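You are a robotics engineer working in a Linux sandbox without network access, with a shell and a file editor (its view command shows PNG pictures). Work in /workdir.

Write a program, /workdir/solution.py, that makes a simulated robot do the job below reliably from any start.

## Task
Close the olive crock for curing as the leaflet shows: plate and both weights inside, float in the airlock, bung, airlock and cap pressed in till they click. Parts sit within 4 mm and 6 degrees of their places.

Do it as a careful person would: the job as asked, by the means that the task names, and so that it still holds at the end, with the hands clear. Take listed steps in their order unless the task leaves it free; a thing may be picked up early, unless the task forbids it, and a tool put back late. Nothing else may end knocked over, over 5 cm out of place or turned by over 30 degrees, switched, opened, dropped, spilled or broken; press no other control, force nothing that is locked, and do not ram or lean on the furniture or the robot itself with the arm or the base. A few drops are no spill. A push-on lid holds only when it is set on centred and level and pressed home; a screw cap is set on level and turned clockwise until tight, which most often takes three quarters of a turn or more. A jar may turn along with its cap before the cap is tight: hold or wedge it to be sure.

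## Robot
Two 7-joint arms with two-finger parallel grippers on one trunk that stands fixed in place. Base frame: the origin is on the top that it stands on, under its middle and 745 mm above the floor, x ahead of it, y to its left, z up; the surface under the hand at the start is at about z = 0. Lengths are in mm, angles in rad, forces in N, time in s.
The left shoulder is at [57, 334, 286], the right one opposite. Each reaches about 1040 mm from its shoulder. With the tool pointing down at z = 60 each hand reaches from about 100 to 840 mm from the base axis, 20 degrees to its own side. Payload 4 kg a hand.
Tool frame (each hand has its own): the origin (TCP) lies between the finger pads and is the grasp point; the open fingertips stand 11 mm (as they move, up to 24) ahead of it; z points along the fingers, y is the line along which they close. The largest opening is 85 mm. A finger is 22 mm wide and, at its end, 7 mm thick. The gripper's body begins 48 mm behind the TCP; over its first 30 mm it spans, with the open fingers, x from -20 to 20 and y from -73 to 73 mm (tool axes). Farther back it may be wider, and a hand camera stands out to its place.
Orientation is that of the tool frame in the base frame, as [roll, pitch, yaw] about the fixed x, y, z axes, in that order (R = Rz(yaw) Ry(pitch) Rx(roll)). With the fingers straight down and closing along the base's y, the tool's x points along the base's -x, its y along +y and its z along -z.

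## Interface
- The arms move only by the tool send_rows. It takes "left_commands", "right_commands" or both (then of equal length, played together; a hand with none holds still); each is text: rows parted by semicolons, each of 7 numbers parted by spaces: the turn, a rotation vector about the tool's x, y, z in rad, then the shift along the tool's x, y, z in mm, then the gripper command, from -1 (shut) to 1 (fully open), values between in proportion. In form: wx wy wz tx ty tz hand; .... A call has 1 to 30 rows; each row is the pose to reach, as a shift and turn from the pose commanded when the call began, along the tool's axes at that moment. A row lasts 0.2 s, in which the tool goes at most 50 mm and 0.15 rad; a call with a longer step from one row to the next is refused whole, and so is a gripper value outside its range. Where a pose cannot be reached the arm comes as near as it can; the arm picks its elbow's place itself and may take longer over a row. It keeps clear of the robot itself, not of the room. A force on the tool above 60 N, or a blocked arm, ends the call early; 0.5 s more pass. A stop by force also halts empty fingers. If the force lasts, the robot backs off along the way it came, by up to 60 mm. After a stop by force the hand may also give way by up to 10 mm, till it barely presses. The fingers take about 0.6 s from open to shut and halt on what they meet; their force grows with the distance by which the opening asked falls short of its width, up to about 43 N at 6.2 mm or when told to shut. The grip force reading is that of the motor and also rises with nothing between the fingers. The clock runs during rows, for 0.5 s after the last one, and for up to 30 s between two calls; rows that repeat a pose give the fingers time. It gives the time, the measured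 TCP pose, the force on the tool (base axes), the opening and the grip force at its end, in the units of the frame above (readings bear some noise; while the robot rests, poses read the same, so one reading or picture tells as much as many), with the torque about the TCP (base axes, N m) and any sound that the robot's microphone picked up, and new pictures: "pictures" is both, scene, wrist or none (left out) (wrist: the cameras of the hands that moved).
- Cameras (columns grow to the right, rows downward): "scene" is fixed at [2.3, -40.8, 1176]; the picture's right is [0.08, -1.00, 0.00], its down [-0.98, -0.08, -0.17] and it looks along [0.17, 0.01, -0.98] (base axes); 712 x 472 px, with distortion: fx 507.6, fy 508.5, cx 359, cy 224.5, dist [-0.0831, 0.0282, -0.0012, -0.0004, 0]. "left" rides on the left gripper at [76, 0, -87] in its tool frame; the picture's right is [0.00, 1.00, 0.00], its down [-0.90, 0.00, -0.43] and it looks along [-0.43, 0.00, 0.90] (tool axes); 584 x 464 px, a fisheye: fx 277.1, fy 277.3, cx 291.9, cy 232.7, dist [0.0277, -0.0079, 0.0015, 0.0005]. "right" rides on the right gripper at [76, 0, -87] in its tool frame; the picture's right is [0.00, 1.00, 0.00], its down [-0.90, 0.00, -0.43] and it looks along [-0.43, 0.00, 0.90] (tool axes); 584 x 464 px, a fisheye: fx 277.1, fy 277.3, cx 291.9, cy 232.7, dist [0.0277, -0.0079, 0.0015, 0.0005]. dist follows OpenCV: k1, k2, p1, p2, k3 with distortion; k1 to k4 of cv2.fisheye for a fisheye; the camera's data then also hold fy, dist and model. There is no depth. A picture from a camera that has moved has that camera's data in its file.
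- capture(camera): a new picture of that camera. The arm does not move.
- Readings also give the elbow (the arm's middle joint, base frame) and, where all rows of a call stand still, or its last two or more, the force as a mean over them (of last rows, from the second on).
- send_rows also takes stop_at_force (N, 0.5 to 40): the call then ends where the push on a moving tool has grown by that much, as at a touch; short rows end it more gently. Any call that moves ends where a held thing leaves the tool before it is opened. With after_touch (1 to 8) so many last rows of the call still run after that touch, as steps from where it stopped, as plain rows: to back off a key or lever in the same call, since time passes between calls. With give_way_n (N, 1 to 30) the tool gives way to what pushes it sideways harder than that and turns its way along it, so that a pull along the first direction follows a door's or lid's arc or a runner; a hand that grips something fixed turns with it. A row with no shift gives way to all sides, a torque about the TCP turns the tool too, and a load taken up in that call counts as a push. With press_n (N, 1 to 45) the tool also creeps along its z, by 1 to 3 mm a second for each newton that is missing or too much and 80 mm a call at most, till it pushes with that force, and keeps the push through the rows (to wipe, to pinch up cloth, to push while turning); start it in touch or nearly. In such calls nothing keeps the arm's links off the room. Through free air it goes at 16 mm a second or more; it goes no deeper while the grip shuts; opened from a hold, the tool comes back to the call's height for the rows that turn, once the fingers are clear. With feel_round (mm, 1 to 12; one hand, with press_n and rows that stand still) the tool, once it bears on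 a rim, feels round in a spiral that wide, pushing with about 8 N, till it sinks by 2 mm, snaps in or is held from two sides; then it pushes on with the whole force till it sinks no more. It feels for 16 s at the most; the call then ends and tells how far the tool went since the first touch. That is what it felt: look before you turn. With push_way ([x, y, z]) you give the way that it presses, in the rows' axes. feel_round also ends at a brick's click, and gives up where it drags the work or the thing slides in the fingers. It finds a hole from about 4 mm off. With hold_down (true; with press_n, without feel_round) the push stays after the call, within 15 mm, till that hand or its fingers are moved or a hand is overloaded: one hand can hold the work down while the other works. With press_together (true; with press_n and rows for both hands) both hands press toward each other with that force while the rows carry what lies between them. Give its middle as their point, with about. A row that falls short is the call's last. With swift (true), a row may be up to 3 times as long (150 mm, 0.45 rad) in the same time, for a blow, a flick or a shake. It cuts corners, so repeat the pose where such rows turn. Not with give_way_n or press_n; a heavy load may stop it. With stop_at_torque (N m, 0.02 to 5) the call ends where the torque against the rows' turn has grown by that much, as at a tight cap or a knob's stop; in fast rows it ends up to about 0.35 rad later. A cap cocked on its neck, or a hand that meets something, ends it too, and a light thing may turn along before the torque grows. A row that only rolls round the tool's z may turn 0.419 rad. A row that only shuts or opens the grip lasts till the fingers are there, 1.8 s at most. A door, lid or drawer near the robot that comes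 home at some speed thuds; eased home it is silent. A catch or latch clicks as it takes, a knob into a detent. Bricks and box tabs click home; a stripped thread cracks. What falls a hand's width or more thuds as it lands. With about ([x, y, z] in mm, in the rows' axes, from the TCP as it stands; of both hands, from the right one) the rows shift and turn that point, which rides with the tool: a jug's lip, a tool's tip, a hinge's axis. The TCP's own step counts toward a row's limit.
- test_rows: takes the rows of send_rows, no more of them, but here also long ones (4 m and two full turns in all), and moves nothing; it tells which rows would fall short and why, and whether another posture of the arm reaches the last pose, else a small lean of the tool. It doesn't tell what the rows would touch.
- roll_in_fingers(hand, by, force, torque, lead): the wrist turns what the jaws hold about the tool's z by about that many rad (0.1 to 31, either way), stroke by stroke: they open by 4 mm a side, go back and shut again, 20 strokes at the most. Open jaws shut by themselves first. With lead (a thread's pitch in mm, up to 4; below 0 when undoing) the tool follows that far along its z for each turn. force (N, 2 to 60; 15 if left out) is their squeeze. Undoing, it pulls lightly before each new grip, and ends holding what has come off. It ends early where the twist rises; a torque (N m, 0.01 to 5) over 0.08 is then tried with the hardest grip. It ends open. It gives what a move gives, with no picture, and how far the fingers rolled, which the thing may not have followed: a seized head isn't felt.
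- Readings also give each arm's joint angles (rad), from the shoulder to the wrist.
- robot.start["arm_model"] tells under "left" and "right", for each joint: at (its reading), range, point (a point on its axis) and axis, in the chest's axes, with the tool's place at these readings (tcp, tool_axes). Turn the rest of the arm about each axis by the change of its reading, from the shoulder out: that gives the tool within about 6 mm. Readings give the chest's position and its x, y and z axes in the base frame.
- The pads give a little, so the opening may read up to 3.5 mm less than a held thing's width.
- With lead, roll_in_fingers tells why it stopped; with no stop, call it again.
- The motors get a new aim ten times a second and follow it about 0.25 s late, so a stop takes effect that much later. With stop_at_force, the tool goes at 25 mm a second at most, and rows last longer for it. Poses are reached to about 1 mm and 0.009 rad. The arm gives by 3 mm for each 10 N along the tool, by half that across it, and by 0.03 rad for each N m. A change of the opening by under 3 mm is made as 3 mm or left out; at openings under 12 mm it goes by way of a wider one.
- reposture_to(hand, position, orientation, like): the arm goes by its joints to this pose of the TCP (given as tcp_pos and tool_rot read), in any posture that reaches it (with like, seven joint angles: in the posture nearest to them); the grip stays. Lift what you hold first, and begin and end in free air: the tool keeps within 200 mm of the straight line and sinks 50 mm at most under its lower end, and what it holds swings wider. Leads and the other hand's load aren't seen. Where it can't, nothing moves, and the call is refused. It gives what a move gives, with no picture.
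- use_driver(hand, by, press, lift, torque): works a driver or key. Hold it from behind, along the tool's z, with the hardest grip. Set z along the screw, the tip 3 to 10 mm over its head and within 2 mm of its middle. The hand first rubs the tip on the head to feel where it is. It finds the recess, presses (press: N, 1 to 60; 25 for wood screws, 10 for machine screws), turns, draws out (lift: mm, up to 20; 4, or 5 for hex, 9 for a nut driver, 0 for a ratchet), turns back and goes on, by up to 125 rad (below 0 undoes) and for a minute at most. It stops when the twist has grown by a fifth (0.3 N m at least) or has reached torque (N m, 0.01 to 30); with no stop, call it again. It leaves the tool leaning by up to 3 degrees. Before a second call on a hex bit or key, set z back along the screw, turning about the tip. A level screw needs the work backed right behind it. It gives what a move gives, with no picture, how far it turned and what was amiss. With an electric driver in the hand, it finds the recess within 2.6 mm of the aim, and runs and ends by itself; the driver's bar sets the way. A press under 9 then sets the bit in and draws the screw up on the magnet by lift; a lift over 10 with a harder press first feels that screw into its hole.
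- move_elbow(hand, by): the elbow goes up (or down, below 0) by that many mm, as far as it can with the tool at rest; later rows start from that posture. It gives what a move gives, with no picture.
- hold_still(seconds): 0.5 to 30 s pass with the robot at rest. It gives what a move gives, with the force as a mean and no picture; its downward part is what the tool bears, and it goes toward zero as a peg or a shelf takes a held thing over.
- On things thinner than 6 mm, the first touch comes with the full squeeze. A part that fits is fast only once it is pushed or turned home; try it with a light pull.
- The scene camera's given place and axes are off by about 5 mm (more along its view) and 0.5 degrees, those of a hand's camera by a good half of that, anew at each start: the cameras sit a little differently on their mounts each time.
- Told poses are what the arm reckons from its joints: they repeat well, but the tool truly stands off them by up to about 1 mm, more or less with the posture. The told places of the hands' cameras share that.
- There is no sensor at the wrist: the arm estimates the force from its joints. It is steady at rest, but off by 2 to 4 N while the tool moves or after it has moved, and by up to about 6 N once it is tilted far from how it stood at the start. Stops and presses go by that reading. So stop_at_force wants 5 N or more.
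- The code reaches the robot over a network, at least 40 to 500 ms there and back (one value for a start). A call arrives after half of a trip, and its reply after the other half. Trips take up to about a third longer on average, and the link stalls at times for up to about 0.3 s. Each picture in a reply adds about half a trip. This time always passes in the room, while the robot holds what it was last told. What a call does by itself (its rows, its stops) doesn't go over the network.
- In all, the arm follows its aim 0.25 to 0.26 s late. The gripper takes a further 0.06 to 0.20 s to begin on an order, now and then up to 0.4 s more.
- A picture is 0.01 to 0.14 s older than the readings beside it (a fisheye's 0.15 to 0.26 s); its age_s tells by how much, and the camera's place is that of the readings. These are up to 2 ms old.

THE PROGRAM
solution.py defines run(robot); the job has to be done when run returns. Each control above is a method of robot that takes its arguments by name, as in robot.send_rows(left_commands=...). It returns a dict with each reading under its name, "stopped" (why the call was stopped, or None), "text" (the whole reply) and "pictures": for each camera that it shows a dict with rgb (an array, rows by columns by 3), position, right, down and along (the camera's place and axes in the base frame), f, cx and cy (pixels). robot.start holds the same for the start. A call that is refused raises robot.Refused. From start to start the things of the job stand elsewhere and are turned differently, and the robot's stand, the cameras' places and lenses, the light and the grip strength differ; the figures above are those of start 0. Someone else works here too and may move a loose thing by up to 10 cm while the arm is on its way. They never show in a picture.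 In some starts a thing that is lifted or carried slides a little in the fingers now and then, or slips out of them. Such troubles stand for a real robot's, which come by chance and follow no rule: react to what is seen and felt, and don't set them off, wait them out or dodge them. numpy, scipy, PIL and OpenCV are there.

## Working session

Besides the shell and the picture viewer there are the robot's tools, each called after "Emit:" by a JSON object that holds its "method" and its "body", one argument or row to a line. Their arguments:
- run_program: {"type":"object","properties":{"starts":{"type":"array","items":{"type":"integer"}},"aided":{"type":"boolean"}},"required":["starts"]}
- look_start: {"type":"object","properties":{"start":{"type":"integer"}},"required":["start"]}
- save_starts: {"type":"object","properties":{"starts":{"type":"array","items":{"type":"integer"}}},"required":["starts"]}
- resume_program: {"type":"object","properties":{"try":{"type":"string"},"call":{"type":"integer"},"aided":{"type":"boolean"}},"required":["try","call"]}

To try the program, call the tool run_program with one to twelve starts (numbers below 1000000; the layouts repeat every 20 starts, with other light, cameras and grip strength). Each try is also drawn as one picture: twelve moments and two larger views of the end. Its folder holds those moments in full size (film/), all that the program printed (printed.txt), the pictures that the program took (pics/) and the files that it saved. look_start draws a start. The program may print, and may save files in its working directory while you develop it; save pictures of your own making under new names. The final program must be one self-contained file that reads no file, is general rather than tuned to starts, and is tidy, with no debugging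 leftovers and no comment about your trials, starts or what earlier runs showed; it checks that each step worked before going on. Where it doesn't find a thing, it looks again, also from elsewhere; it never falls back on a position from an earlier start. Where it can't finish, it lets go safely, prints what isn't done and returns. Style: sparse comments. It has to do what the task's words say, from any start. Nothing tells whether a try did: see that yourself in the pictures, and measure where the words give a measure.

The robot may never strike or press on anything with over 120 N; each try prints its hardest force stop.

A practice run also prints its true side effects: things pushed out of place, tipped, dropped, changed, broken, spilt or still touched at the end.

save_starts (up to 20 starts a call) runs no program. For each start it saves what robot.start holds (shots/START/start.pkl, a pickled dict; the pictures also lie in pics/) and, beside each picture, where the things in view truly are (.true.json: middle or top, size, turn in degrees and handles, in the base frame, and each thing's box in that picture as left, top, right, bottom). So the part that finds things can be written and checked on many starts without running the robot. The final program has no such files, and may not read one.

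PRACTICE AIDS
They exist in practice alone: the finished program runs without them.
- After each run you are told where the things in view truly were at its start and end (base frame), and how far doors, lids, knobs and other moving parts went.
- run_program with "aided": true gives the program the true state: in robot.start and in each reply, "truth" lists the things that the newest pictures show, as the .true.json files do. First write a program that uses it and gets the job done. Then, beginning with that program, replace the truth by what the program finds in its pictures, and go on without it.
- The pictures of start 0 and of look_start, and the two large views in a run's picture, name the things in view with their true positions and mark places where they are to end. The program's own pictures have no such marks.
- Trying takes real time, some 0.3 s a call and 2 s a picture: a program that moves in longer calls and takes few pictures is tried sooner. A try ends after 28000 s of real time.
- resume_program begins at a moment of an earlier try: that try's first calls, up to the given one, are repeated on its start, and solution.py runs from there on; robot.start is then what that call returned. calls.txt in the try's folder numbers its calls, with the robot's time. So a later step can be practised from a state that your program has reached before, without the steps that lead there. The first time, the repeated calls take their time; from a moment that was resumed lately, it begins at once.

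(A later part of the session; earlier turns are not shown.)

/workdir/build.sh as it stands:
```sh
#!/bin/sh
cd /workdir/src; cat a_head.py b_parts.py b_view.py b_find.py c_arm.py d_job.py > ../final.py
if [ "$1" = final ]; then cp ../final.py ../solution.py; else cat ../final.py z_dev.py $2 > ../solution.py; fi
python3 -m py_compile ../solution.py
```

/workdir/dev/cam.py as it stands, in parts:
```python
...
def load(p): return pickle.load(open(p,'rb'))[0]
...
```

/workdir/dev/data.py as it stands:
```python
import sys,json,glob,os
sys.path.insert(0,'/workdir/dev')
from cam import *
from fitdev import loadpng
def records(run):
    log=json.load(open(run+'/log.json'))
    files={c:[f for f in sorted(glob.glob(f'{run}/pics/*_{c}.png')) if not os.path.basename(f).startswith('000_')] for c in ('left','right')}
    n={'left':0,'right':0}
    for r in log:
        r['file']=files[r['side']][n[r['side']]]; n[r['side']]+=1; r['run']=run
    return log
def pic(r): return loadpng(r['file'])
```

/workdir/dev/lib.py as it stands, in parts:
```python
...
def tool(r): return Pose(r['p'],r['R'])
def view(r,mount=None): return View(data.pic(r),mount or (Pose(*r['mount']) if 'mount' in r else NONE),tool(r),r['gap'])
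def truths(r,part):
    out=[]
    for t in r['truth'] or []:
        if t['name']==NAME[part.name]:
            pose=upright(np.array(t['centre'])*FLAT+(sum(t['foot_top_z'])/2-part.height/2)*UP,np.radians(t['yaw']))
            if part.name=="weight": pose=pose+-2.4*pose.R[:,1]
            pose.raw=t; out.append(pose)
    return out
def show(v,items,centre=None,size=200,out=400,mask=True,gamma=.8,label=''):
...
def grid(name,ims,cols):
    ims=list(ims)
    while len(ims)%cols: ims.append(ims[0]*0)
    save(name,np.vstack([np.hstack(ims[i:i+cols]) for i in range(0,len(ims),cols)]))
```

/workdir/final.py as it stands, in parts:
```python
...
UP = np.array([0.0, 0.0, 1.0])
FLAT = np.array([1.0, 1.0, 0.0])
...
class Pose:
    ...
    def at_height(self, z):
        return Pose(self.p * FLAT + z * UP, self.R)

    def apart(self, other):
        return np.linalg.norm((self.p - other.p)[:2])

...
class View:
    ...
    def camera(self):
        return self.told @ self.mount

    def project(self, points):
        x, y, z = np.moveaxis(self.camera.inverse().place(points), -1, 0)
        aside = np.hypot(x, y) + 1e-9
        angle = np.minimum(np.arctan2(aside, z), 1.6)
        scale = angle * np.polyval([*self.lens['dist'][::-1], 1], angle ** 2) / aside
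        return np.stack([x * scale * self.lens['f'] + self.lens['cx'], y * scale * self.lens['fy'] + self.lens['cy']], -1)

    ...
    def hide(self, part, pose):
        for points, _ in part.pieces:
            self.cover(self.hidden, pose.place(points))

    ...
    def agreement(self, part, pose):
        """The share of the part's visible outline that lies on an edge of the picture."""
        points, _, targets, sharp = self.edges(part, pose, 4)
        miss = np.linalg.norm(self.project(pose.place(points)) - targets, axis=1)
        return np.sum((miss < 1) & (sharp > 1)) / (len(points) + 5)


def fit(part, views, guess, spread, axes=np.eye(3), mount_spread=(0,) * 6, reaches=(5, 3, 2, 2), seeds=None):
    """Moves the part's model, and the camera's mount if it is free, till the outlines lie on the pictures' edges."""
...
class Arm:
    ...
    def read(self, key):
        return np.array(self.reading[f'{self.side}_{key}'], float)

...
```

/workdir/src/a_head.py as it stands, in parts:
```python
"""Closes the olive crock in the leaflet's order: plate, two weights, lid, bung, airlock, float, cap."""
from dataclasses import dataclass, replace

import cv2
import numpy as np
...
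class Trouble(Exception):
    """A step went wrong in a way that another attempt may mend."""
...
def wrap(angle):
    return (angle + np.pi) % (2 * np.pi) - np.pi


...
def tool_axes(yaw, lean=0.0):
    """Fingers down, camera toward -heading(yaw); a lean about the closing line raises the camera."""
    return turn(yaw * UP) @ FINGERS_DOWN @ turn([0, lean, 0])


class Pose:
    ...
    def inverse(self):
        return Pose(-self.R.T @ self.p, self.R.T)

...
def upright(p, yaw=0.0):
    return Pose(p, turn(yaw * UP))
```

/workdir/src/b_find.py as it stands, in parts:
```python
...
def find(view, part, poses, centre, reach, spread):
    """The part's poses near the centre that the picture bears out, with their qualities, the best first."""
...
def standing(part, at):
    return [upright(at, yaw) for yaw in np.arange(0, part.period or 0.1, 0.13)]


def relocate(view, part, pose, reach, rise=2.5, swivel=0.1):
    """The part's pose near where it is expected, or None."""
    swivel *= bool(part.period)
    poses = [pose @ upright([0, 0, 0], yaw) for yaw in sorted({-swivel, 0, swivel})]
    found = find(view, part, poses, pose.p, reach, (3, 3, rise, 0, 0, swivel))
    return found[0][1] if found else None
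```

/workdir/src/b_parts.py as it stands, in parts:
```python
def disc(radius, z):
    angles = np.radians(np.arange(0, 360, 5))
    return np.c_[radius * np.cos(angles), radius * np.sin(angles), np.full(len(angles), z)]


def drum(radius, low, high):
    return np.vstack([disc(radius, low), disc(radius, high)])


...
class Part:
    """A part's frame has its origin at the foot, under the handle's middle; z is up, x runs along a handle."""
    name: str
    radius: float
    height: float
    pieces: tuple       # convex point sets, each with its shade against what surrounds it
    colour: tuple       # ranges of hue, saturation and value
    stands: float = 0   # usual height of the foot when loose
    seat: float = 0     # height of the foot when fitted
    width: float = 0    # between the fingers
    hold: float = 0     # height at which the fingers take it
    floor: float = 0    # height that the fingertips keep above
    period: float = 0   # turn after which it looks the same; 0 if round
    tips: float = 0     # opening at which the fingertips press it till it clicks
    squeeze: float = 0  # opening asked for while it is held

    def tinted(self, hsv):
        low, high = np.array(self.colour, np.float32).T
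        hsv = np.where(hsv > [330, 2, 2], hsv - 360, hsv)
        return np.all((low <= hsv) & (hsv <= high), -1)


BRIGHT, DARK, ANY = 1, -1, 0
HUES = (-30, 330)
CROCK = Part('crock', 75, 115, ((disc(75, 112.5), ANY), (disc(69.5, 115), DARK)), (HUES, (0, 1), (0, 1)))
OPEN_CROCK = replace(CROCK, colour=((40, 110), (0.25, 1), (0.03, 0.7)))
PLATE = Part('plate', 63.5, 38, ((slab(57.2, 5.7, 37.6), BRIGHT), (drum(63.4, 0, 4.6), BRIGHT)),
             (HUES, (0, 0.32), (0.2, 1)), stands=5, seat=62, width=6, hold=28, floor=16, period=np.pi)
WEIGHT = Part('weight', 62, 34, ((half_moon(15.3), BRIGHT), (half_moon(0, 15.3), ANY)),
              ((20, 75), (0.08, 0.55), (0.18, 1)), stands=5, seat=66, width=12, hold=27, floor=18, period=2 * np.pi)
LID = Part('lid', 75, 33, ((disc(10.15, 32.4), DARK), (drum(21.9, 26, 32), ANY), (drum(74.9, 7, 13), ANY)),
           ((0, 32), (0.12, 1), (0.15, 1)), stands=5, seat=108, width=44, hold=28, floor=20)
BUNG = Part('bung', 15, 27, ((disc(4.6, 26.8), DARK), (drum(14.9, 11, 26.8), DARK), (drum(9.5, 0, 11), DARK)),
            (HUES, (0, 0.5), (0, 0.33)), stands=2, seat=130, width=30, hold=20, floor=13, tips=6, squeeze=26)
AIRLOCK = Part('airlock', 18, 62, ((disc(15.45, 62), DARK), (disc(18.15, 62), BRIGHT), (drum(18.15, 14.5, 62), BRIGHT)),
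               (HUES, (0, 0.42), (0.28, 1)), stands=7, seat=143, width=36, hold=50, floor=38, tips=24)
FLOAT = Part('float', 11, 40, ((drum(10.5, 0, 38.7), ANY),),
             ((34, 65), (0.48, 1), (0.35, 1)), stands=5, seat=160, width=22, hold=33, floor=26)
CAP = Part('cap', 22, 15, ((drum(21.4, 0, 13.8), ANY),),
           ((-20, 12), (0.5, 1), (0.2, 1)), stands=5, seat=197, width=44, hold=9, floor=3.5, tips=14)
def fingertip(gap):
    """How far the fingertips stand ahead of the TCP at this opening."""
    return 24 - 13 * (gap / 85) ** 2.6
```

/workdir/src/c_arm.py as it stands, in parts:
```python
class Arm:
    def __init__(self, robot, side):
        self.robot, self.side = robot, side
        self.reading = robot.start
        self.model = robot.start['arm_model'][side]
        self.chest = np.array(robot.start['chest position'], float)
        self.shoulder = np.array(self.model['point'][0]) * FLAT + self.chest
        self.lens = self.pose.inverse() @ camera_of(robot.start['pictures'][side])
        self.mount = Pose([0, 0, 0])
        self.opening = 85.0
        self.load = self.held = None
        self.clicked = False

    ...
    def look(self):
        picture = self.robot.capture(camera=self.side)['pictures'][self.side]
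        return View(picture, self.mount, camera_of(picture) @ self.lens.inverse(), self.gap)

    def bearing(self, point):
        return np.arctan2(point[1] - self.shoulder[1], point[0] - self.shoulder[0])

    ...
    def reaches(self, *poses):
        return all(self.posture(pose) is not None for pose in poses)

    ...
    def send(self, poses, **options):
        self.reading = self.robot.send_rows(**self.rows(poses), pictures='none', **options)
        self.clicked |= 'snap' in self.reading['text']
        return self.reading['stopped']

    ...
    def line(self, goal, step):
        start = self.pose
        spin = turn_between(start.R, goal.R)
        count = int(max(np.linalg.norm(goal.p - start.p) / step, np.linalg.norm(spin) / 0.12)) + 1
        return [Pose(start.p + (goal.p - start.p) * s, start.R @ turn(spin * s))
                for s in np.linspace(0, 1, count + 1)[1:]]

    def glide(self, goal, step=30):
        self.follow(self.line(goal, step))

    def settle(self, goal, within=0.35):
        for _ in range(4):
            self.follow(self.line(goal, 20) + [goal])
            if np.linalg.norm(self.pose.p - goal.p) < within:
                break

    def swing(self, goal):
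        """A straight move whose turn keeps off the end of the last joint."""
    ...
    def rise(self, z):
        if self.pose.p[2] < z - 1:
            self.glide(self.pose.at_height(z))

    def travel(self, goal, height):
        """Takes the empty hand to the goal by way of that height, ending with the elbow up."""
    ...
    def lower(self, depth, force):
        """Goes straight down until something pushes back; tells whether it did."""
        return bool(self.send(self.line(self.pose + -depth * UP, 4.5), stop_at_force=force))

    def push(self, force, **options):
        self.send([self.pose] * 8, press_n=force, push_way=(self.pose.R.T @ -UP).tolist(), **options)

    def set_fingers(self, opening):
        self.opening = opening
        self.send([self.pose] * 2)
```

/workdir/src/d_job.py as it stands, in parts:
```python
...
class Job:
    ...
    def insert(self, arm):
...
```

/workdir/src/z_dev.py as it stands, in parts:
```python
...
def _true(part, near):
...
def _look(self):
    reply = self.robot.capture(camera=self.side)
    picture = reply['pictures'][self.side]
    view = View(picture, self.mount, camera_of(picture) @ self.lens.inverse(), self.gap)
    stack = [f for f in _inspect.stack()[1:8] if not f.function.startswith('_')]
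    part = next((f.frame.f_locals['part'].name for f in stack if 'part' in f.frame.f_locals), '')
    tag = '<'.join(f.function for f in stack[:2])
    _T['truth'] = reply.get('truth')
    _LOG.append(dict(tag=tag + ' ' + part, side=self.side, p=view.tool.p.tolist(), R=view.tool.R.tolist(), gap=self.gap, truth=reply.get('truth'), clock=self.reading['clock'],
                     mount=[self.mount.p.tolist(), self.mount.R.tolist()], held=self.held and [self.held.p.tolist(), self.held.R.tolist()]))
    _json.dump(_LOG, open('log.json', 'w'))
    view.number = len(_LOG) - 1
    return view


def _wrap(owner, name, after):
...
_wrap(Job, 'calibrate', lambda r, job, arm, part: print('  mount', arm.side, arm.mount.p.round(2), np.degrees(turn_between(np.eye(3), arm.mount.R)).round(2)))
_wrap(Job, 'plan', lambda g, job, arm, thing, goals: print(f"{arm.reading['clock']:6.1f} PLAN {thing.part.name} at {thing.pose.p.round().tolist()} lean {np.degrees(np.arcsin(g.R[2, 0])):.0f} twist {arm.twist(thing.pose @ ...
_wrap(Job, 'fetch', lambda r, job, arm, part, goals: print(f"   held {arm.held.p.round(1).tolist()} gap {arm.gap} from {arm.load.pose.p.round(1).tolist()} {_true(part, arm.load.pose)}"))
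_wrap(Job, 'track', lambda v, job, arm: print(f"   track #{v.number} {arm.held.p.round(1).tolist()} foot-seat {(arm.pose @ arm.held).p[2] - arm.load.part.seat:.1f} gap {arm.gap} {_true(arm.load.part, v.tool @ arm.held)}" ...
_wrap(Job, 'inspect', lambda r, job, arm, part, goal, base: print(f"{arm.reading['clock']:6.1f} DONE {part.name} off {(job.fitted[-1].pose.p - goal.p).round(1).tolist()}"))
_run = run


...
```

View /workdir/view/a.png

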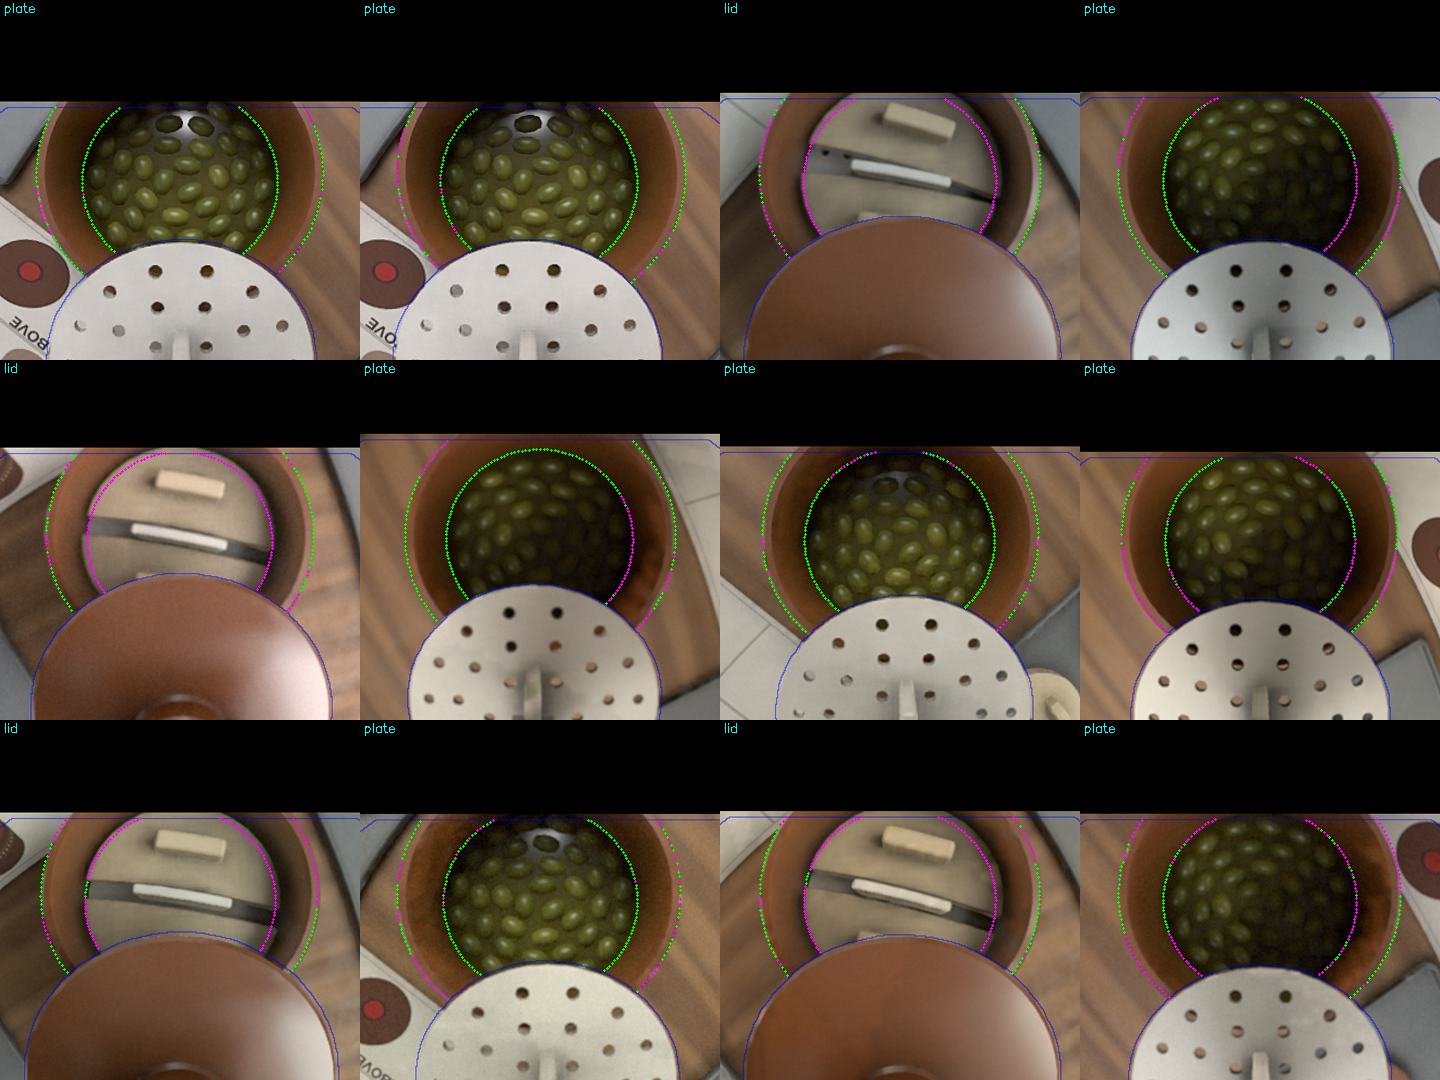

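```bash
cd /workdir; python3 - <<'E'
s=open('src/b_parts.py').read()
a=s.index("CROCK = Part("); b=s.index("PLATE = Part(")
s=s[:a]+'''CROCK = Part('crock', 75, 115, ((drum(75, 108, 113), ANY),), (HUES, (0, 1), (0, 1)))
OPEN_CROCK = replace(CROCK, pieces=((disc(75, 112.5), ANY), (disc(66, 60.5), DARK)),
                     colour=((40, 110), (0.25, 1), (0.03, 0.7)))
'''+s[b:]
s=s.replace("hold=27, floor=18","hold=28, floor=19")
open('src/b_parts.py','w').write(s)
E
cat > /tmp/a.py <<'E'
import sys,time; sys.path.insert(0,'/workdir/dev')
from lib import *
for run in sorted(glob.glob('/workdir/runs/01[45]_*')):
    for r in data.records(run)[:2]:
        v=view(r)
        for P in (OPEN_CROCK,WEIGHT):
            t0=time.time()
            f=find(v,P,standing(P,v.camera.p*FLAT+P.stands*UP),[300,r['p'][1]],380,(4,4,3,0,0,0.1*bool(P.period)))
            T=truths(r,P)
            print(run[-7:],r['side'],P.name,f'{time.time()-t0:.1f}s',*[f"{q:.2f}"+(f"ok{min(p.apart(t) for t in T):.0f}" if T and min(p.apart(t) for t in T)<20 else f"{p.p[:2].round()}") for q,p in f])
E
python3 /tmp/a.py
```

```text
_start6 right crock 0.1s 0.43ok7
_start6 right weight 3.6s 0.57[  64. -535.] 0.51[ 272. -534.] 0.50[ 329. -534.]
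_start6 left crock 0.1s
_start6 left weight 3.6s 0.93ok6 0.91ok6 0.52[557. -13.] 0.45[541. -54.]
start20 right crock 0.1s 0.45ok9
start20 right weight 3.4s 0.57[ 59. -86.] 0.55[ 549. -445.] 0.54[529.  59.] 0.52[ 442. -385.]
start20 left crock 0.1s
start20 left weight 3.5s 0.93ok1 0.85ok3 0.47[23. -6.] 0.46[47. 80.]
start21 right crock 0.1s
start21 right weight 3.5s 0.57[556.  59.] 0.55[ 552. -446.] 0.52[ 443. -386.] 0.51[ 374. -386.]
start21 left crock 0.1s
start21 left weight 3.6s 0.91ok3 0.85ok1 0.59[537. -59.] 0.51[36. 88.]
start22 right crock 0.1s 0.50ok10
start22 right weight 3.5s 0.58[525.  67.] 0.57[  45. -571.] 0.52[  38. -493.] 0.45[ 48. -82.]
start22 left crock 0.1s
start22 left weight 3.7s 0.94ok3 0.91ok3 0.56[531. -68.] 0.48[563.  -7.]
start23 right crock 0.1s 0.47ok5
start23 right weight 3.6s 0.60[568.  45.] 0.55[ 445. -386.] 0.55[ 549. -446.] 0.53[ 283. -385.]
start23 left crock 0.1s 0.57ok2
start23 left weight 3.7s 0.91ok0 0.89ok1 0.52[541. -62.] 0.48[558. 207.]
start24 right crock 0.1s 0.66ok3
start24 right weight 3.7s 0.59[  66. -534.] 0.54[535.  54.] 0.51[ 282. -533.] 0.49[ 326. -532.]
start24 left crock 0.1s
start24 left weight 3.6s 0.96ok3 0.93ok4 0.82[-27. 654.] 0.55[572.  74.]
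start25 right crock 0.1s 0.46ok11
start25 right weight 3.6s 0.57[ 444. -391.] 0.54[ 50. -87.] 0.53[ 328. -390.] 0.49[533.  64.]
start25 left crock 0.1s 0.51ok2
start25 left weight 3.6s 0.96ok2 0.95ok1 0.64[539. -66.] 0.49[553. 220.]
```

```bash
cd /workdir; cat > /tmp/a.py <<'E'
import sys,time; sys.path.insert(0,'/workdir/dev')
import lib
from lib import *
lib.CREDIBLE=0.1
O=(disc(75,112.5),ANY); I=(disc(69.5,115),DARK); I2=(disc(67,114),DARK); L=(disc(66,60.5),DARK); D=(drum(75,0,113),ANY)
ims=[]
for name,ps in dict(OI=(O,I),OI2=(O,I2),OIL=(O,I,L),OI2L=(O,I2,L),I2L=(I2,L),DI2L=(D,I2,L)).items():
  P=replace(OPEN_CROCK,pieces=ps); o=[]
  for run in sorted(glob.glob('/workdir/runs/01[45]_*')):
    for r in data.records(run)[:2]:
        v=view(r)
        f=find(v,P,standing(P,v.camera.p*FLAT+P.stands*UP),[300,r['p'][1]],380,(4,4,3,0,0,0))
        T=truths(r,P)
        o.append('/'.join([f"{q:.2f}"+(f"ok{min(p.apart(t) for t in T):.0f}" if T and min(p.apart(t) for t in T)<25 else f"X") for q,p in f]) or '-')
        if name=='OI2L' and T: ims.append(show(v,[(P,T[0].at_height(0))],size=170,out=340))
  print(name,*o)
grid('a',ims[:12],4)
E
python3 /tmp/a.py
```

```text
OI 0.62ok2 0.68ok9 0.43ok19 0.70ok2 - 0.52ok3 0.60ok4/0.20X/0.16X 0.57ok7 0.66ok2 0.75ok2/0.20X 0.68ok4/0.13X 0.52ok2/0.25X 0.58ok7/0.29X 0.66ok3
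OI2 0.66ok2 0.61ok7 0.61ok10 0.69ok3 - 0.63ok4 0.61ok4/0.22X/0.15X 0.47ok3 0.61ok1 0.70ok3/0.17X 0.66ok3/0.12X 0.54ok2/0.21X 0.67ok8/0.26X 0.68ok3
OIL 0.61ok0 0.45ok8 0.53ok9 0.65ok1 0.19X 0.43ok11 0.45ok9/0.17X 0.41ok6 0.53ok4 0.63ok2/0.15X 0.63ok4 0.38ok2 0.47ok10 0.56ok3
OI2L 0.63ok1 0.41ok7 0.53ok9 0.60ok3 0.20X 0.58ok4 0.53ok5 0.40ok1 0.53ok2 0.62ok3/0.16X 0.62ok3 0.42ok2/0.15X 0.51ok11 0.56ok3
I2L 0.29X 0.50ok4 0.55ok9 0.66ok4 0.27X 0.71ok4/0.16X 0.47ok5/0.28X/0.15X 0.25ok17 0.30ok23 0.63ok4/0.19X 0.32X 0.27ok23/0.20X 0.30X 0.36X
DI2L 0.61ok1 0.41ok7 0.41ok7 0.62ok1 0.20X 0.60ok4 0.45ok4 0.38ok2 0.42ok1 0.62ok2/0.19X 0.59ok3 0.41ok2/0.20X 0.46ok9 0.55ok3
```

View /workdir/view/a.png

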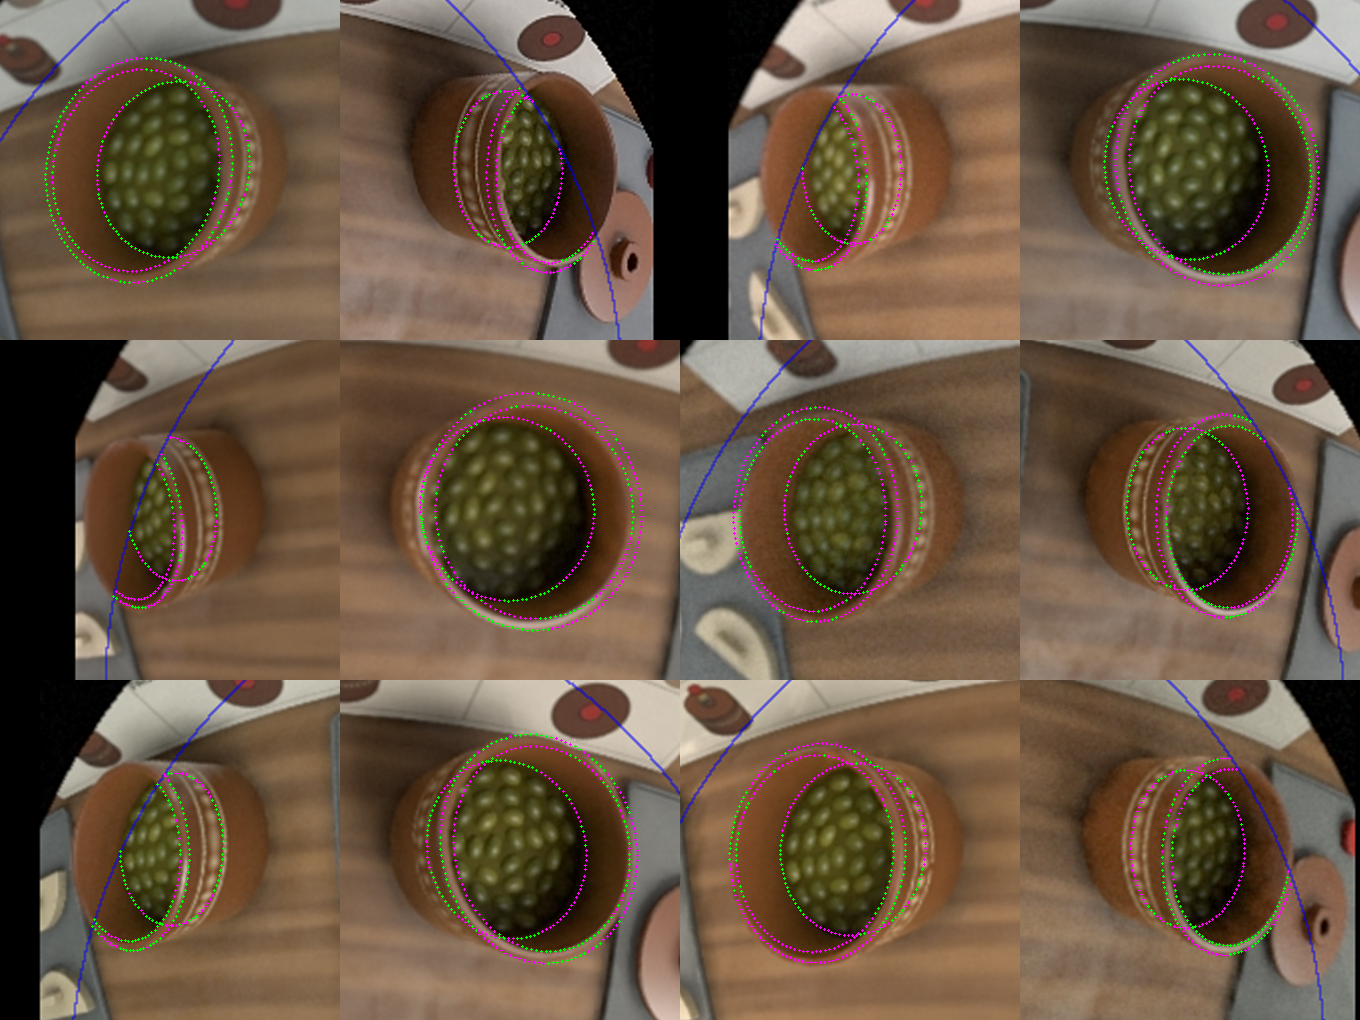

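```bash
cd /workdir; cat > /tmp/a.py <<'E'
import sys,time; sys.path.insert(0,'/workdir/dev')
import lib
from lib import *
lib.CREDIBLE=0.1
O=(disc(75,112.5),ANY); I2=(disc(67,114),DARK); D=(drum(75,108,113),ANY); D2=(disc(75,111),ANY)
items=[(view(r),truths(r,CROCK)[0].at_height(0)) for run in sorted(glob.glob('/workdir/runs/01[45]_*')) for r in data.records(run) if r['tag'] in('inspect<place plate','inspect<place weight')]
for name,ps in dict(O=(O,),OI2=(O,I2),D=(D,),D2=(D2,)).items():
  P=replace(CROCK,pieces=ps); o=[]
  for v,t in items:
        f=find(v,P,[t+[6,-8,0]],t.p+[6,-8,0],25,(3,3,0,0,0,0))
        o.append([f[0][0],*(v.tool.R.T@(f[0][1].p-t.p))[:2]])
  o=np.array(o); print(name,len(o),o.mean(0).round(2),o.std(0).round(2),o.min(0).round(2),o.max(0).round(2))
grid('a',[show(v,[(CROCK,t)],centre=v.project(t.p+[0,0,113]),size=300,out=450) for v,t in items[::3][:6]],3)
E
python3 /tmp/a.py
```

```text
O 18 [ 0.68 -0.16 -0.03] [0.05 0.61 0.36] [ 0.59 -1.12 -0.65] [0.78 0.69 0.7 ]
OI2 18 [ 0.44 -0.38 -0.12] [0.03 1.19 0.37] [ 0.4  -3.05 -0.65] [0.5  1.46 0.69]
D 18 [ 0.65 -0.28 -0.02] [0.06 0.44 0.29] [ 0.56 -1.07 -0.54] [0.75 0.42 0.58]
D2 18 [ 0.68 -0.28 -0.01] [0.02 0.76 0.76] [ 0.64 -1.62 -1.37] [0.71 0.58 1.51]
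```

View /workdir/view/a.png

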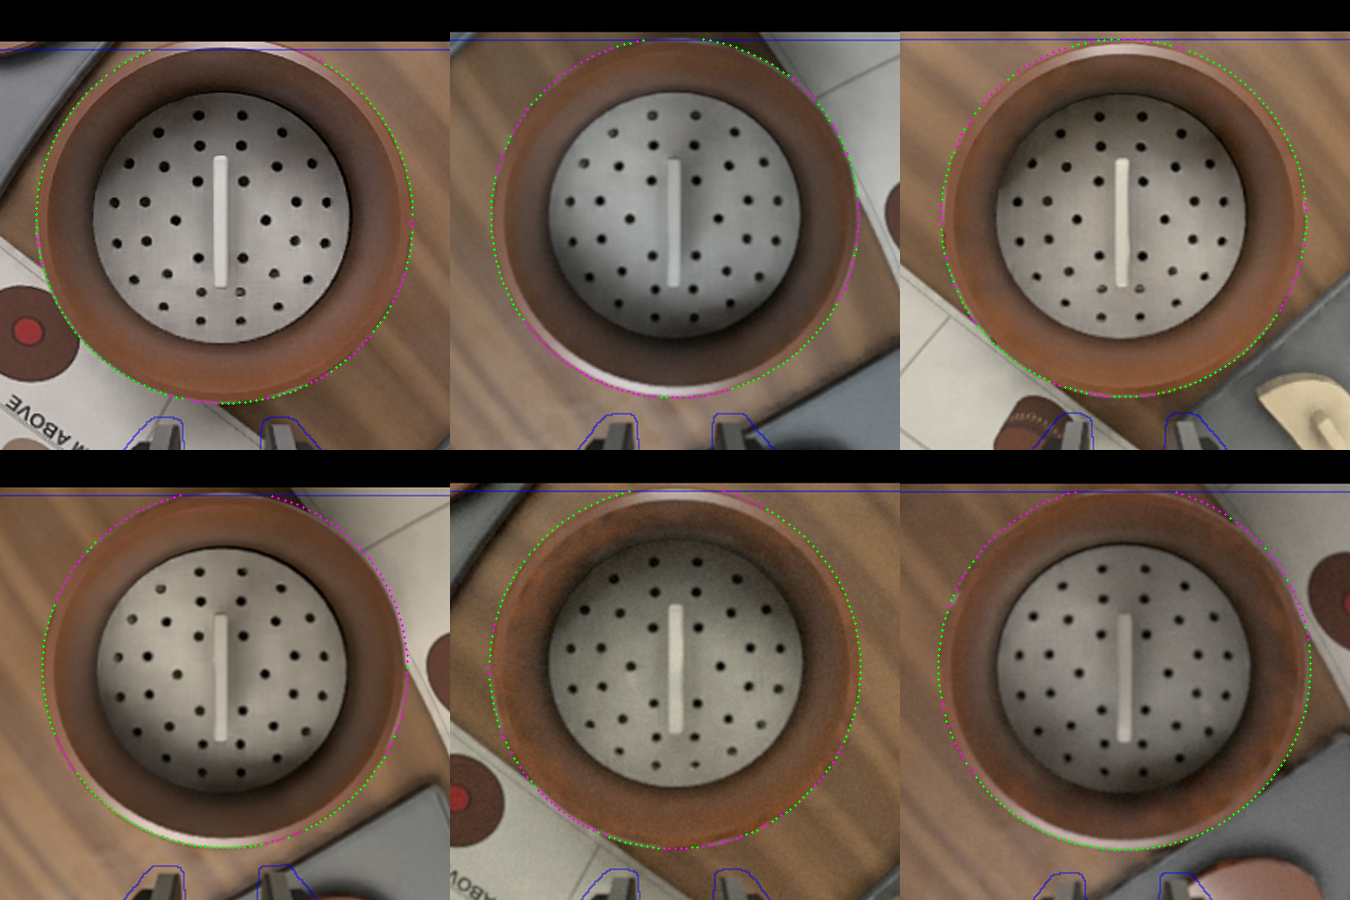

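```bash
cd /workdir; cp src/d_job.py src/job1.py; python3 - <<'E'
s=open('src/b_parts.py').read()
s=s.replace("(disc(66, 60.5), DARK))","(disc(67, 114), DARK))")
s=s.replace("    squeeze: float = 0  # opening asked for while it is held\n","    squeeze: float = 0  # opening asked for while it is held\n    play: float = 22    # how much wider than the part the fingers open round it\n    count: int = 1\n")
s=s.replace("stands=5, seat=66, width=12, hold=28, floor=19, period=2 * np.pi)","stands=5, seat=66, width=12, hold=28, floor=19, period=2 * np.pi,\n              play=14, count=2)")
s=s.replace("hold=20, floor=13","hold=25, floor=13")
open('src/b_parts.py','w').write(s)
s=open('src/c_arm.py').read()
s=s.replace("self.load = self.held = None\n","self.load = self.taken = self.held = None\n")
open('src/c_arm.py','w').write(s)
s=open('src/a_head.py').read()
s=s.replace("from dataclasses import dataclass, replace\n","from dataclasses import dataclass, replace\nfrom itertools import cycle\n")
open('src/a_head.py','w').write(s)
E
cat > src/d_job.py <<'E'


@dataclass(eq=False)
class Thing:
    part: Part
    pose: Pose
    quality: float = 1
    view: View = None   # the picture in which it was last measured by an empty hand
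    bumps: tuple = ()   # closing lines with which the fingers came down on something

    def overlaps(self, other):
        return self.pose.apart(other.pose) < max(28 if t.part is WEIGHT else t.part.radius for t in (self, other))


def hand_spheres(gap):
    side = [(0, s * (gap / 2 + 8), 0, 14) for s in (-1, 1)] + [(0, s * (gap / 4 + 34), -45, 20) for s in (-1, 1)]
    back = [(0, 0, -85, 42), (0, 0, -140, 48), (0, 0, -210, 50), (0, 0, -290, 52), (76, 0, -95, 28), (55, 0, -170, 45)]
    return np.array(side + back, float)


def grasp_of(part, yaw, lean):
    R = tool_axes(yaw, lean)
    depth = (part.hold - part.floor - 11 * abs(np.sin(lean))) / np.cos(lean)
    return Pose(part.hold * UP + (depth - fingertip(part.width)) * R[:, 2], R)


STATIONS = ((300, 290, np.pi), (230, 220, 2.0), (330, 480, np.pi), (230, 220, -2.0), (300, 40, np.pi))
STEPS = (((PLATE, CROCK), (WEIGHT, PLATE), (WEIGHT, PLATE)),
         ((LID, CROCK), (BUNG, LID), (AIRLOCK, BUNG), (FLOAT, AIRLOCK), (CAP, AIRLOCK)))
ATTEMPTS = 6


class Job:
    def __init__(self, robot):
        self.arms = Arm(robot, 'left'), Arm(robot, 'right')
        self.troubles = Trouble, robot.Refused
        self.loose, self.fitted = [], []
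        self.stations = cycle(STATIONS)

    @property
    def top(self):
        return max([CROCK.height] + [thing.part.seat + thing.part.height for thing in self.fitted])

    @property
    def clear(self):
        return self.top + 100

    def park(self, arm):
        side = np.sign(arm.shoulder[1])
        aside = max([310] + [280 + side * thing.pose.p[1] for thing in self.fitted[:1]])
        arm.travel(Pose([270, side * aside, 370], tool_axes(np.pi)), self.clear)

    def look_at(self, arm, point, height, twist, back=55):
        R = tool_axes(arm.bearing(point) + twist)
        goal = Pose(point * FLAT + height * UP - back * R[:, 0], R)
        arm.rise(height)
        arm.swing(goal)
        arm.settle(goal, 3)
        return arm.look()

    def known(self, part):
        return next((thing for thing in self.loose if thing.part is part), None)

    def scan(self, view, parts, centre, reach):
        """Adds the best matches to the loose things: none that overlap, and no more than the job has."""
        things = list(self.loose)
        for part in parts:
            poses = standing(part, view.camera.p * FLAT + part.stands * UP)
            found = find(view, part, poses, centre, reach, (4, 4, 3, 0, 0, 0.1 * bool(part.period)))
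            things += [Thing(part, pose, quality) for quality, pose in found
                       if pose.p[0] > 30 and quality > (0.5 if pose.p[0] < 520 else 0.75)]
        self.loose = []
        for thing in sorted(things, key=lambda thing: -thing.quality):
            others = self.loose + self.fitted
            if sum(other.part is thing.part for other in others) < thing.part.count and not any(map(thing.overlaps, others)):
                self.loose.append(thing)

    def survey(self, arm, parts, x, aside, yaw):
        y = aside * np.sign(arm.shoulder[1])
        arm.travel(Pose([x, y, 360], tool_axes(yaw)), self.clear)
        self.scan(arm.look(), parts, [300, y], 380)

    def seek(self, arm, part):
        for _ in STATIONS:
            if not self.known(part):
                self.survey(arm, [part], *next(self.stations))
        if not self.known(part):
            raise Trouble(f'the {part.name} is not to be seen')
        return self.known(part)

    def confirm(self, view, thing, reach):
        """Updates the thing's pose; if it has gone, looks for it nearby."""
        pose = relocate(view, thing.part, thing.pose, reach)
        if pose is None:
            self.loose.remove(thing)
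            self.scan(view, [thing.part], thing.pose.p, 130)
            raise Trouble(f'the {thing.part.name} is not where it was')
        thing.pose = pose

    def calibrate(self, arm, part):
        """Finds how the camera sits on its mount from four views of a large part."""
        thing, views, seeds = self.seek(arm, part), [], []
        for height, twist, back in ((250, 1.57, 65), (130, 1.57, 0), (130, 4.71, 0), (250, 4.71, 65)):
            views.append(self.look_at(arm, thing.pose.p, height, twist, back))
            guesses = [relocate(views[-1], part, thing.pose + rise * UP, 25, 4) for rise in (-7, 0, 7)]
            if not any(guesses):
                self.confirm(views[-1], thing, 25)
            seeds.append(max(filter(None, guesses), key=lambda pose: views[-1].agreement(part, pose)))
        guess = Pose(np.mean([seed.p for seed in seeds], 0) * FLAT + part.stands * UP, seeds[1].R)
        pose = fit(part, views, guess, (5, 5, 0, 0, 0, 0.1 * bool(part.period)),
                   mount_spread=(3, 3, 4, 0.006, 0.006, 0.006), reaches=(3, 4, 3, 2, 2), seeds=seeds)
        if min(view.agreement(part, pose) for view in views) < 0.6:
            thing.pose = seeds[-1].at_height(part.stands)
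            raise Trouble(f'the views of the {part.name} disagree')
        arm.mount, thing.pose = views[0].mount, pose

    def follow_crock(self, arm, base):
        """Measures a fitted thing from high above; the crock and all that is in it have moved along with it."""
        view = self.look_at(arm, base.pose.p, self.top + 130, np.clip(arm.twist(arm.pose), 1.4, 4.9))
        if arm.load:
            view.hide(arm.load.part, view.tool @ arm.held)
        pose = relocate(view, base.part, base.pose, 25, 0) or relocate(view, base.part, base.pose, 120, 0, 0.5)
        if pose is None:
            raise Trouble(f'the {base.part.name} is not to be seen')
        move = pose @ base.pose.inverse()
        for thing in self.fitted:
            thing.pose, thing.view = move @ thing.pose, view

    def clearance(self, tool, gap, target):
        spheres = hand_spheres(gap)
        centres = tool.place(spheres[:, :3])
        posts = [(*arm.shoulder[:2], 62, 350) for arm in self.arms] + [(20, 0, 58, 120)]
        posts += [(*thing.pose.p[:2], thing.part.radius, thing.pose.p[2] + thing.part.height)
                  for thing in self.loose + self.fitted if not thing.overlaps(target)]
        x, y, radius, top = np.array(posts).T
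        aside = np.hypot(centres[:, :1] - x, centres[:, 1:2] - y) - radius
        room = np.hypot(np.maximum(aside, 0), np.maximum(centres[:, 2:] - top, 0)) - spheres[:, 3:]
        return min(room.min(), (centres[2:, 2] - spheres[2:, 3]).min() - 5)

    def plan(self, arm, thing, goals):
        """The tool's pose in the part's frame: as upright as reach and neighbours allow."""
        part, options = thing.part, []
        for yaw in (0, np.pi) if part.period else np.radians(np.arange(0, 360, 15)):
            for lean in np.radians(np.arange(-44, 45, 4)):
                grasp = grasp_of(part, yaw, lean)
                tool = thing.pose @ grasp
                if np.linalg.norm(tool.p - 309 * tool.R[:, 2] - arm.shoulder) > 252:
                    room = self.clearance(tool, part.width + part.play, thing)
                    cost = 10 * abs(lean) + 0.3 * max(0, 20 - room) + 0.3 * abs(abs(arm.twist(tool) - np.pi) - 1.4)
                    cost += sum(5 * (line @ tool.R[:, 1]) ** 2 for line in thing.bumps)
                    options.append((cost + 0.02 * max(0, tool.place([76, 0, -87])[0] - 440), grasp))
        for _, grasp in sorted(options, key=lambda option: option[0]):
            tool = thing.pose @ grasp
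            if arm.reaches(tool, tool + 100 * UP) and any(arm.reaches(goal @ grasp) for goal in goals):
                return grasp
        raise Trouble(f'the {part.name} is out of reach')

    def fetch(self, arm, thing, grasp):
        part, views = thing.part, []
        arm.opening = part.width + part.play
        arm.travel(thing.pose @ grasp + 100 * UP, self.clear)
        views.append(arm.look())
        self.confirm(views[0], thing, 25)
        for height, depth in ((90, 55), (35, 35)):
            expected = thing.pose
            arm.settle(expected @ grasp + height * UP, 1)
            blocked = arm.lower(depth, 10) and arm.pose.p[2] > (expected @ grasp).p[2] + height - depth + 2
            views.append(arm.look())
            self.confirm(views[-1], thing, 12)
            if thing.pose.apart(expected) > 4:
                raise Trouble(f'the {part.name} has shifted')
            if blocked:
                thing.bumps += (arm.pose.R[:, 1],)
                raise Trouble(f'the fingers did not get round the {part.name}')
            thing.pose = fit(part, views[-2:], thing.pose, (2, 2, 2, 0, 0, 0.05 * bool(part.period)))
        arm.settle(thing.pose @ grasp, 0.6)
        arm.set_fingers(part.squeeze)
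        if not -8 < arm.gap - part.width < 3:
            raise Trouble(f'the fingers missed the {part.name}')
        self.loose.remove(thing)
        arm.load = thing
        arm.taken = arm.held = Pose((arm.pose.inverse() @ thing.pose).p * [1, 0, 1], grasp.R.T)
        arm.glide(arm.pose + 30 * UP, 10)

    def track(self, arm):
        """Looks how the load sits in the fingers now."""
        view, part = arm.look(), arm.load.part
        merit = lambda held: view.agreement(part, view.tool @ held) - 0.1 * (np.linalg.norm(held.p - arm.held.p) > 2)
        refine = lambda held: view.tool.inverse() @ fit(part, [view], view.tool @ held, (0.4, 0.5, 2, 0, 0, 0), view.tool.R)
        slid = max((arm.taken + [0, 0, slide] for slide in range(-8, 15)), key=merit)
        held = max(refine(arm.held), refine(slid), key=merit)
        if merit(held) > 0.35:
            arm.held = held
        view.hide(part, view.tool @ arm.held)
        return view

    def sight(self, part, goal, held):
        """Where the camera sees the seat past the load."""
        tool = goal.at_height(self.top + 30) @ held.inverse()
        camera = tool.place([76, 0, -87])
        angle = np.radians(-8 if part in (PLATE, LID) else 5)
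        ray = tool.R @ [-np.sin(angle), 0, np.cos(angle)]
        return tool + (goal.p - camera - ray * (self.top - camera[2]) / ray[2]) * FLAT

    def seats(self, arm, part, base):
        """The poses in which the part counts as fitted."""
        centre = base.pose.at_height(part.seat)
        if part is WEIGHT:
            seats = [centre @ upright([0, 0, 0], yaw) @ Pose([0, 32, 0]) for yaw in (0, np.pi)]
            return [seat for seat in seats if not any(t.part is WEIGHT and t.pose.apart(seat) < 20 for t in self.fitted)]
        yaws = (np.pi / 2, -np.pi / 2) if part is PLATE else np.radians(np.arange(0, 360, 15))
        return [upright(centre.p, arm.bearing(centre.p) + yaw) for yaw in yaws]

    def aim(self, arm, base):
        """Carries the load to just over its seat; gives the seat."""
        part, grasp = arm.load.part, arm.held.inverse()
        options = [seat for seat in self.seats(arm, part, base)
                   if arm.reaches(seat @ grasp, self.sight(part, seat, arm.held))]
        if not options:
            raise Trouble(f'the seat of the {part.name} is out of reach')
        goal = min(options, key=lambda seat: abs(arm.twist(seat @ grasp) - np.clip(arm.twist(arm.pose), 1.4, 4.9)))
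        sight = self.sight(part, goal, arm.held)
        arm.rise(sight.p[2])
        arm.swing(sight)
        arm.settle(sight, 2)
        view, before = self.track(arm), base.pose
        for thing in self.fitted:
            if thing.part is WEIGHT and base.part is PLATE:
                view.hide(WEIGHT, thing.pose)
        seen = relocate(view, base.part, before, 20, 0, 0)
        if seen and seen.apart(before) < 4:
            base.pose = fit(base.part, [base.view, view], before, (2, 2, 0, 0, 0, 0))
        else:
            self.follow_crock(arm, base)
            if base.pose.apart(before) > 4:
                raise Trouble('the crock has moved')
            arm.swing(sight)
        goal = base.pose @ before.inverse() @ goal
        arm.glide((goal @ arm.held.inverse()).at_height(sight.p[2]), 20)
        for _ in range(2):
            arm.settle(goal.at_height(self.top + 9) @ arm.held.inverse(), 1)
            held = arm.held
            self.track(arm)
            if np.linalg.norm(arm.held.p - held.p) < 1.5:
                break
        arm.settle(goal.at_height(self.top + 3) @ arm.held.inverse())
        return goal

    def insert(self, arm):
        part = arm.load.part
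        foot = lambda: (arm.pose @ arm.held).p[2]
        if part is FLOAT:   # the fingers don't fit into the airlock, so the float sinks the rest of the way
            if arm.lower(foot() + part.floor - self.top - 1.5, 7):
                raise Trouble('the float caught on the airlock')
            return
        arm.lower(foot() - part.seat + 10, 7)
        if abs(foot() - part.seat) > 3.5:
            self.track(arm)
        if foot() - part.seat > 3.5 and part is not WEIGHT:
            arm.push(10, feel_round=3)
            self.track(arm)
        if foot() - part.seat > 3.5:
            raise Trouble(f'the {part.name} did not go in')

    def release(self, arm):
        part = arm.load.part
        arm.set_fingers(part.width + part.play)
        arm.load = None
        arm.glide(arm.pose + 30 * UP, 12)

    def press(self, arm, part, goal):
        arm.opening = part.tips
        top = part.seat + part.height
        arm.settle(Pose(goal.p * FLAT + (top + 10 + fingertip(part.tips)) * UP, tool_axes(arm.pose.yaw)), 0.6)
        arm.lower(14, 6)
        for force in (15, 25, 35, 45):
            if not arm.clicked:
                arm.push(force)
        for _ in range(4):
            if not arm.clicked and arm.read('contact_force')[2] < 53:
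                arm.send(arm.line(arm.pose + -2.5 * UP, 1.3))
        for _ in range(2):
            arm.send(arm.line(arm.pose + 20 * UP, 10))

    def inspect(self, arm, part, goal):
        """Looks at the part in its seat, if need be from two sides; one that sits badly counts as loose again."""
        twist, seen = arm.twist(arm.pose), None
        for twist in (twist, twist + 1.5 * np.sign(np.pi - twist)):
            view = self.look_at(arm, self.fitted[0].pose.p, max(self.top, part.seat + part.height) + 80, twist)
            pose = relocate(view, part, goal, 15, 0)
            if pose and pose.apart(goal) < 3 and abs(wrap(pose.yaw - goal.yaw)) < 0.07:
                return Thing(part, pose, view=view)
            seen = pose or seen
        if seen:
            self.loose.insert(0, Thing(part, seen))
        raise Trouble(f'the {part.name} is not in its place')

    def place(self, arm, part, base):
        if arm.load is None:
            thing = self.seek(arm, part)
            self.fetch(arm, thing, self.plan(arm, thing, self.seats(arm, part, base)))
        goal = self.aim(arm, base)
        arm.clicked = False
        self.insert(arm)
        self.release(arm)
        for _ in range(3):
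            if part.tips:
                self.press(arm, part, goal)
            thing = self.inspect(arm, part, goal)
            if arm.clicked or not part.tips:
                self.fitted.append(thing)
                return
        self.loose.insert(0, thing)
        raise Trouble(f'the {part.name} did not click')

    def recover(self, arm):
        if arm.load and arm.gap < max(2, arm.load.part.width - 8):
            arm.load = None
        elif arm.load and arm.gap < arm.opening + 1:
            arm.load = None
        if arm.load is None and arm.opening < arm.gap + 3:
            arm.set_fingers(min(arm.gap + 15, 85))
        arm.rise(self.clear)

    def persist(self, arm, step, *arguments):
        for attempt in range(ATTEMPTS):
            try:
                if attempt:
                    self.recover(arm)
                return step(arm, *arguments)
            except self.troubles as trouble:
                print(trouble)
        raise Trouble('too many attempts')

    def set_down(self, arm, rest):
        tool = rest @ arm.held.inverse()
        arm.rise(self.clear)
        arm.swing(tool.at_height(arm.pose.p[2]))
        arm.settle(tool + 20 * UP, 1)
        arm.lower(30, 7)
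        self.release(arm)

    def withdraw(self, arm):
        self.recover(arm)
        if arm.load:
            self.set_down(arm, arm.load.pose)
        self.park(arm)

    def assemble(self):
        station = next(self.stations)
        for arm in reversed(self.arms):
            self.persist(arm, self.survey, (OPEN_CROCK, LID, PLATE, WEIGHT, CAP, FLOAT, AIRLOCK, BUNG), *station)
        found = self.persist(self.arms[0], self.seek, OPEN_CROCK)
        self.loose.remove(found)
        self.fitted.append(Thing(CROCK, found.pose.at_height(0)))
        for steps in STEPS:
            first = self.known(steps[0][0])
            arm, other = self.arms if first is None or first.pose.p[1] > 0 else self.arms[::-1]
            self.persist(other, self.park)
            self.persist(arm, self.calibrate, steps[0][0])
            self.persist(arm, self.follow_crock, self.fitted[0])
            for part, base in steps:
                self.persist(arm, self.place, part, next(thing for thing in self.fitted if thing.part is base))


def run(robot):
    job = Job(robot)
    try:
        job.assemble()
    except Trouble:
        parts = [part.name for steps in STEPS for part, _ in steps]
        print('Not fitted:', ', '.join(parts[len(job.fitted[1:]):]))
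    for arm in job.arms:
        with suppress(Trouble):
            job.persist(arm, job.withdraw)
E
sed -i 's/^from dataclasses import dataclass, replace/from contextlib import suppress\nfrom dataclasses import dataclass, replace/' src/a_head.py
python3 - <<'E'
s=open('/workdir/src/z_dev.py').read()
s=s.replace("held=self.held and [","held=self.load and [")
s=s.replace("lambda r, job, arm, part, goals: print(f\"   held {arm.held.p.round(1).tolist()} gap {arm.gap} from {arm.load.pose.p.round(1).tolist()} {_true(part, arm.load.pose)}\")","lambda r, job, arm, thing, grasp: print(f\"   held {arm.held.p.round(1).tolist()} gap {arm.gap} from {arm.load.pose.p.round(1).tolist()} {_true(thing.part, arm.load.pose)}\")")
s=s.replace("lambda r, job, arm, part, goal, base: print(f\"{arm.reading['clock']:6.1f} DONE {part.name} off {(job.fitted[-1].pose.p - goal.p).round(1).tolist()}\")","lambda r, job, arm, part, goal: print(f\"{arm.reading['clock']:6.1f} DONE {part.name} off {(r.pose.p - goal.p).round(1).tolist()}\")")
s=s.replace("thing.part.width + 24","thing.part.width + thing.part.play")
s=s.replace("tag = '<'.join(f.function for f in stack[:2])","tag = '<'.join([f.function for f in stack if f.function != 'look_at'][:2])")
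s=s.replace("_run = run\n","_wrap(Job, 'insert', lambda r, job, arm: print(f\"   inserted foot-seat {(arm.pose @ arm.held).p[2] - arm.load.part.seat:.1f}\"))\n_run = run\n")
open('/workdir/src/z_dev.py','w').write(s)
E
./build.sh; grep -n "def recover" -A8 src/d_job.py
```

```text
316:    def recover(self, arm):
317-        if arm.load and arm.gap < max(2, arm.load.part.width - 8):
318-            arm.load = None
319-        elif arm.load and arm.gap < arm.opening + 1:
320-            arm.load = None
321-        if arm.load is None and arm.opening < arm.gap + 3:
322-            arm.set_fingers(min(arm.gap + 15, 85))
323-        arm.rise(self.clear)
324-
```

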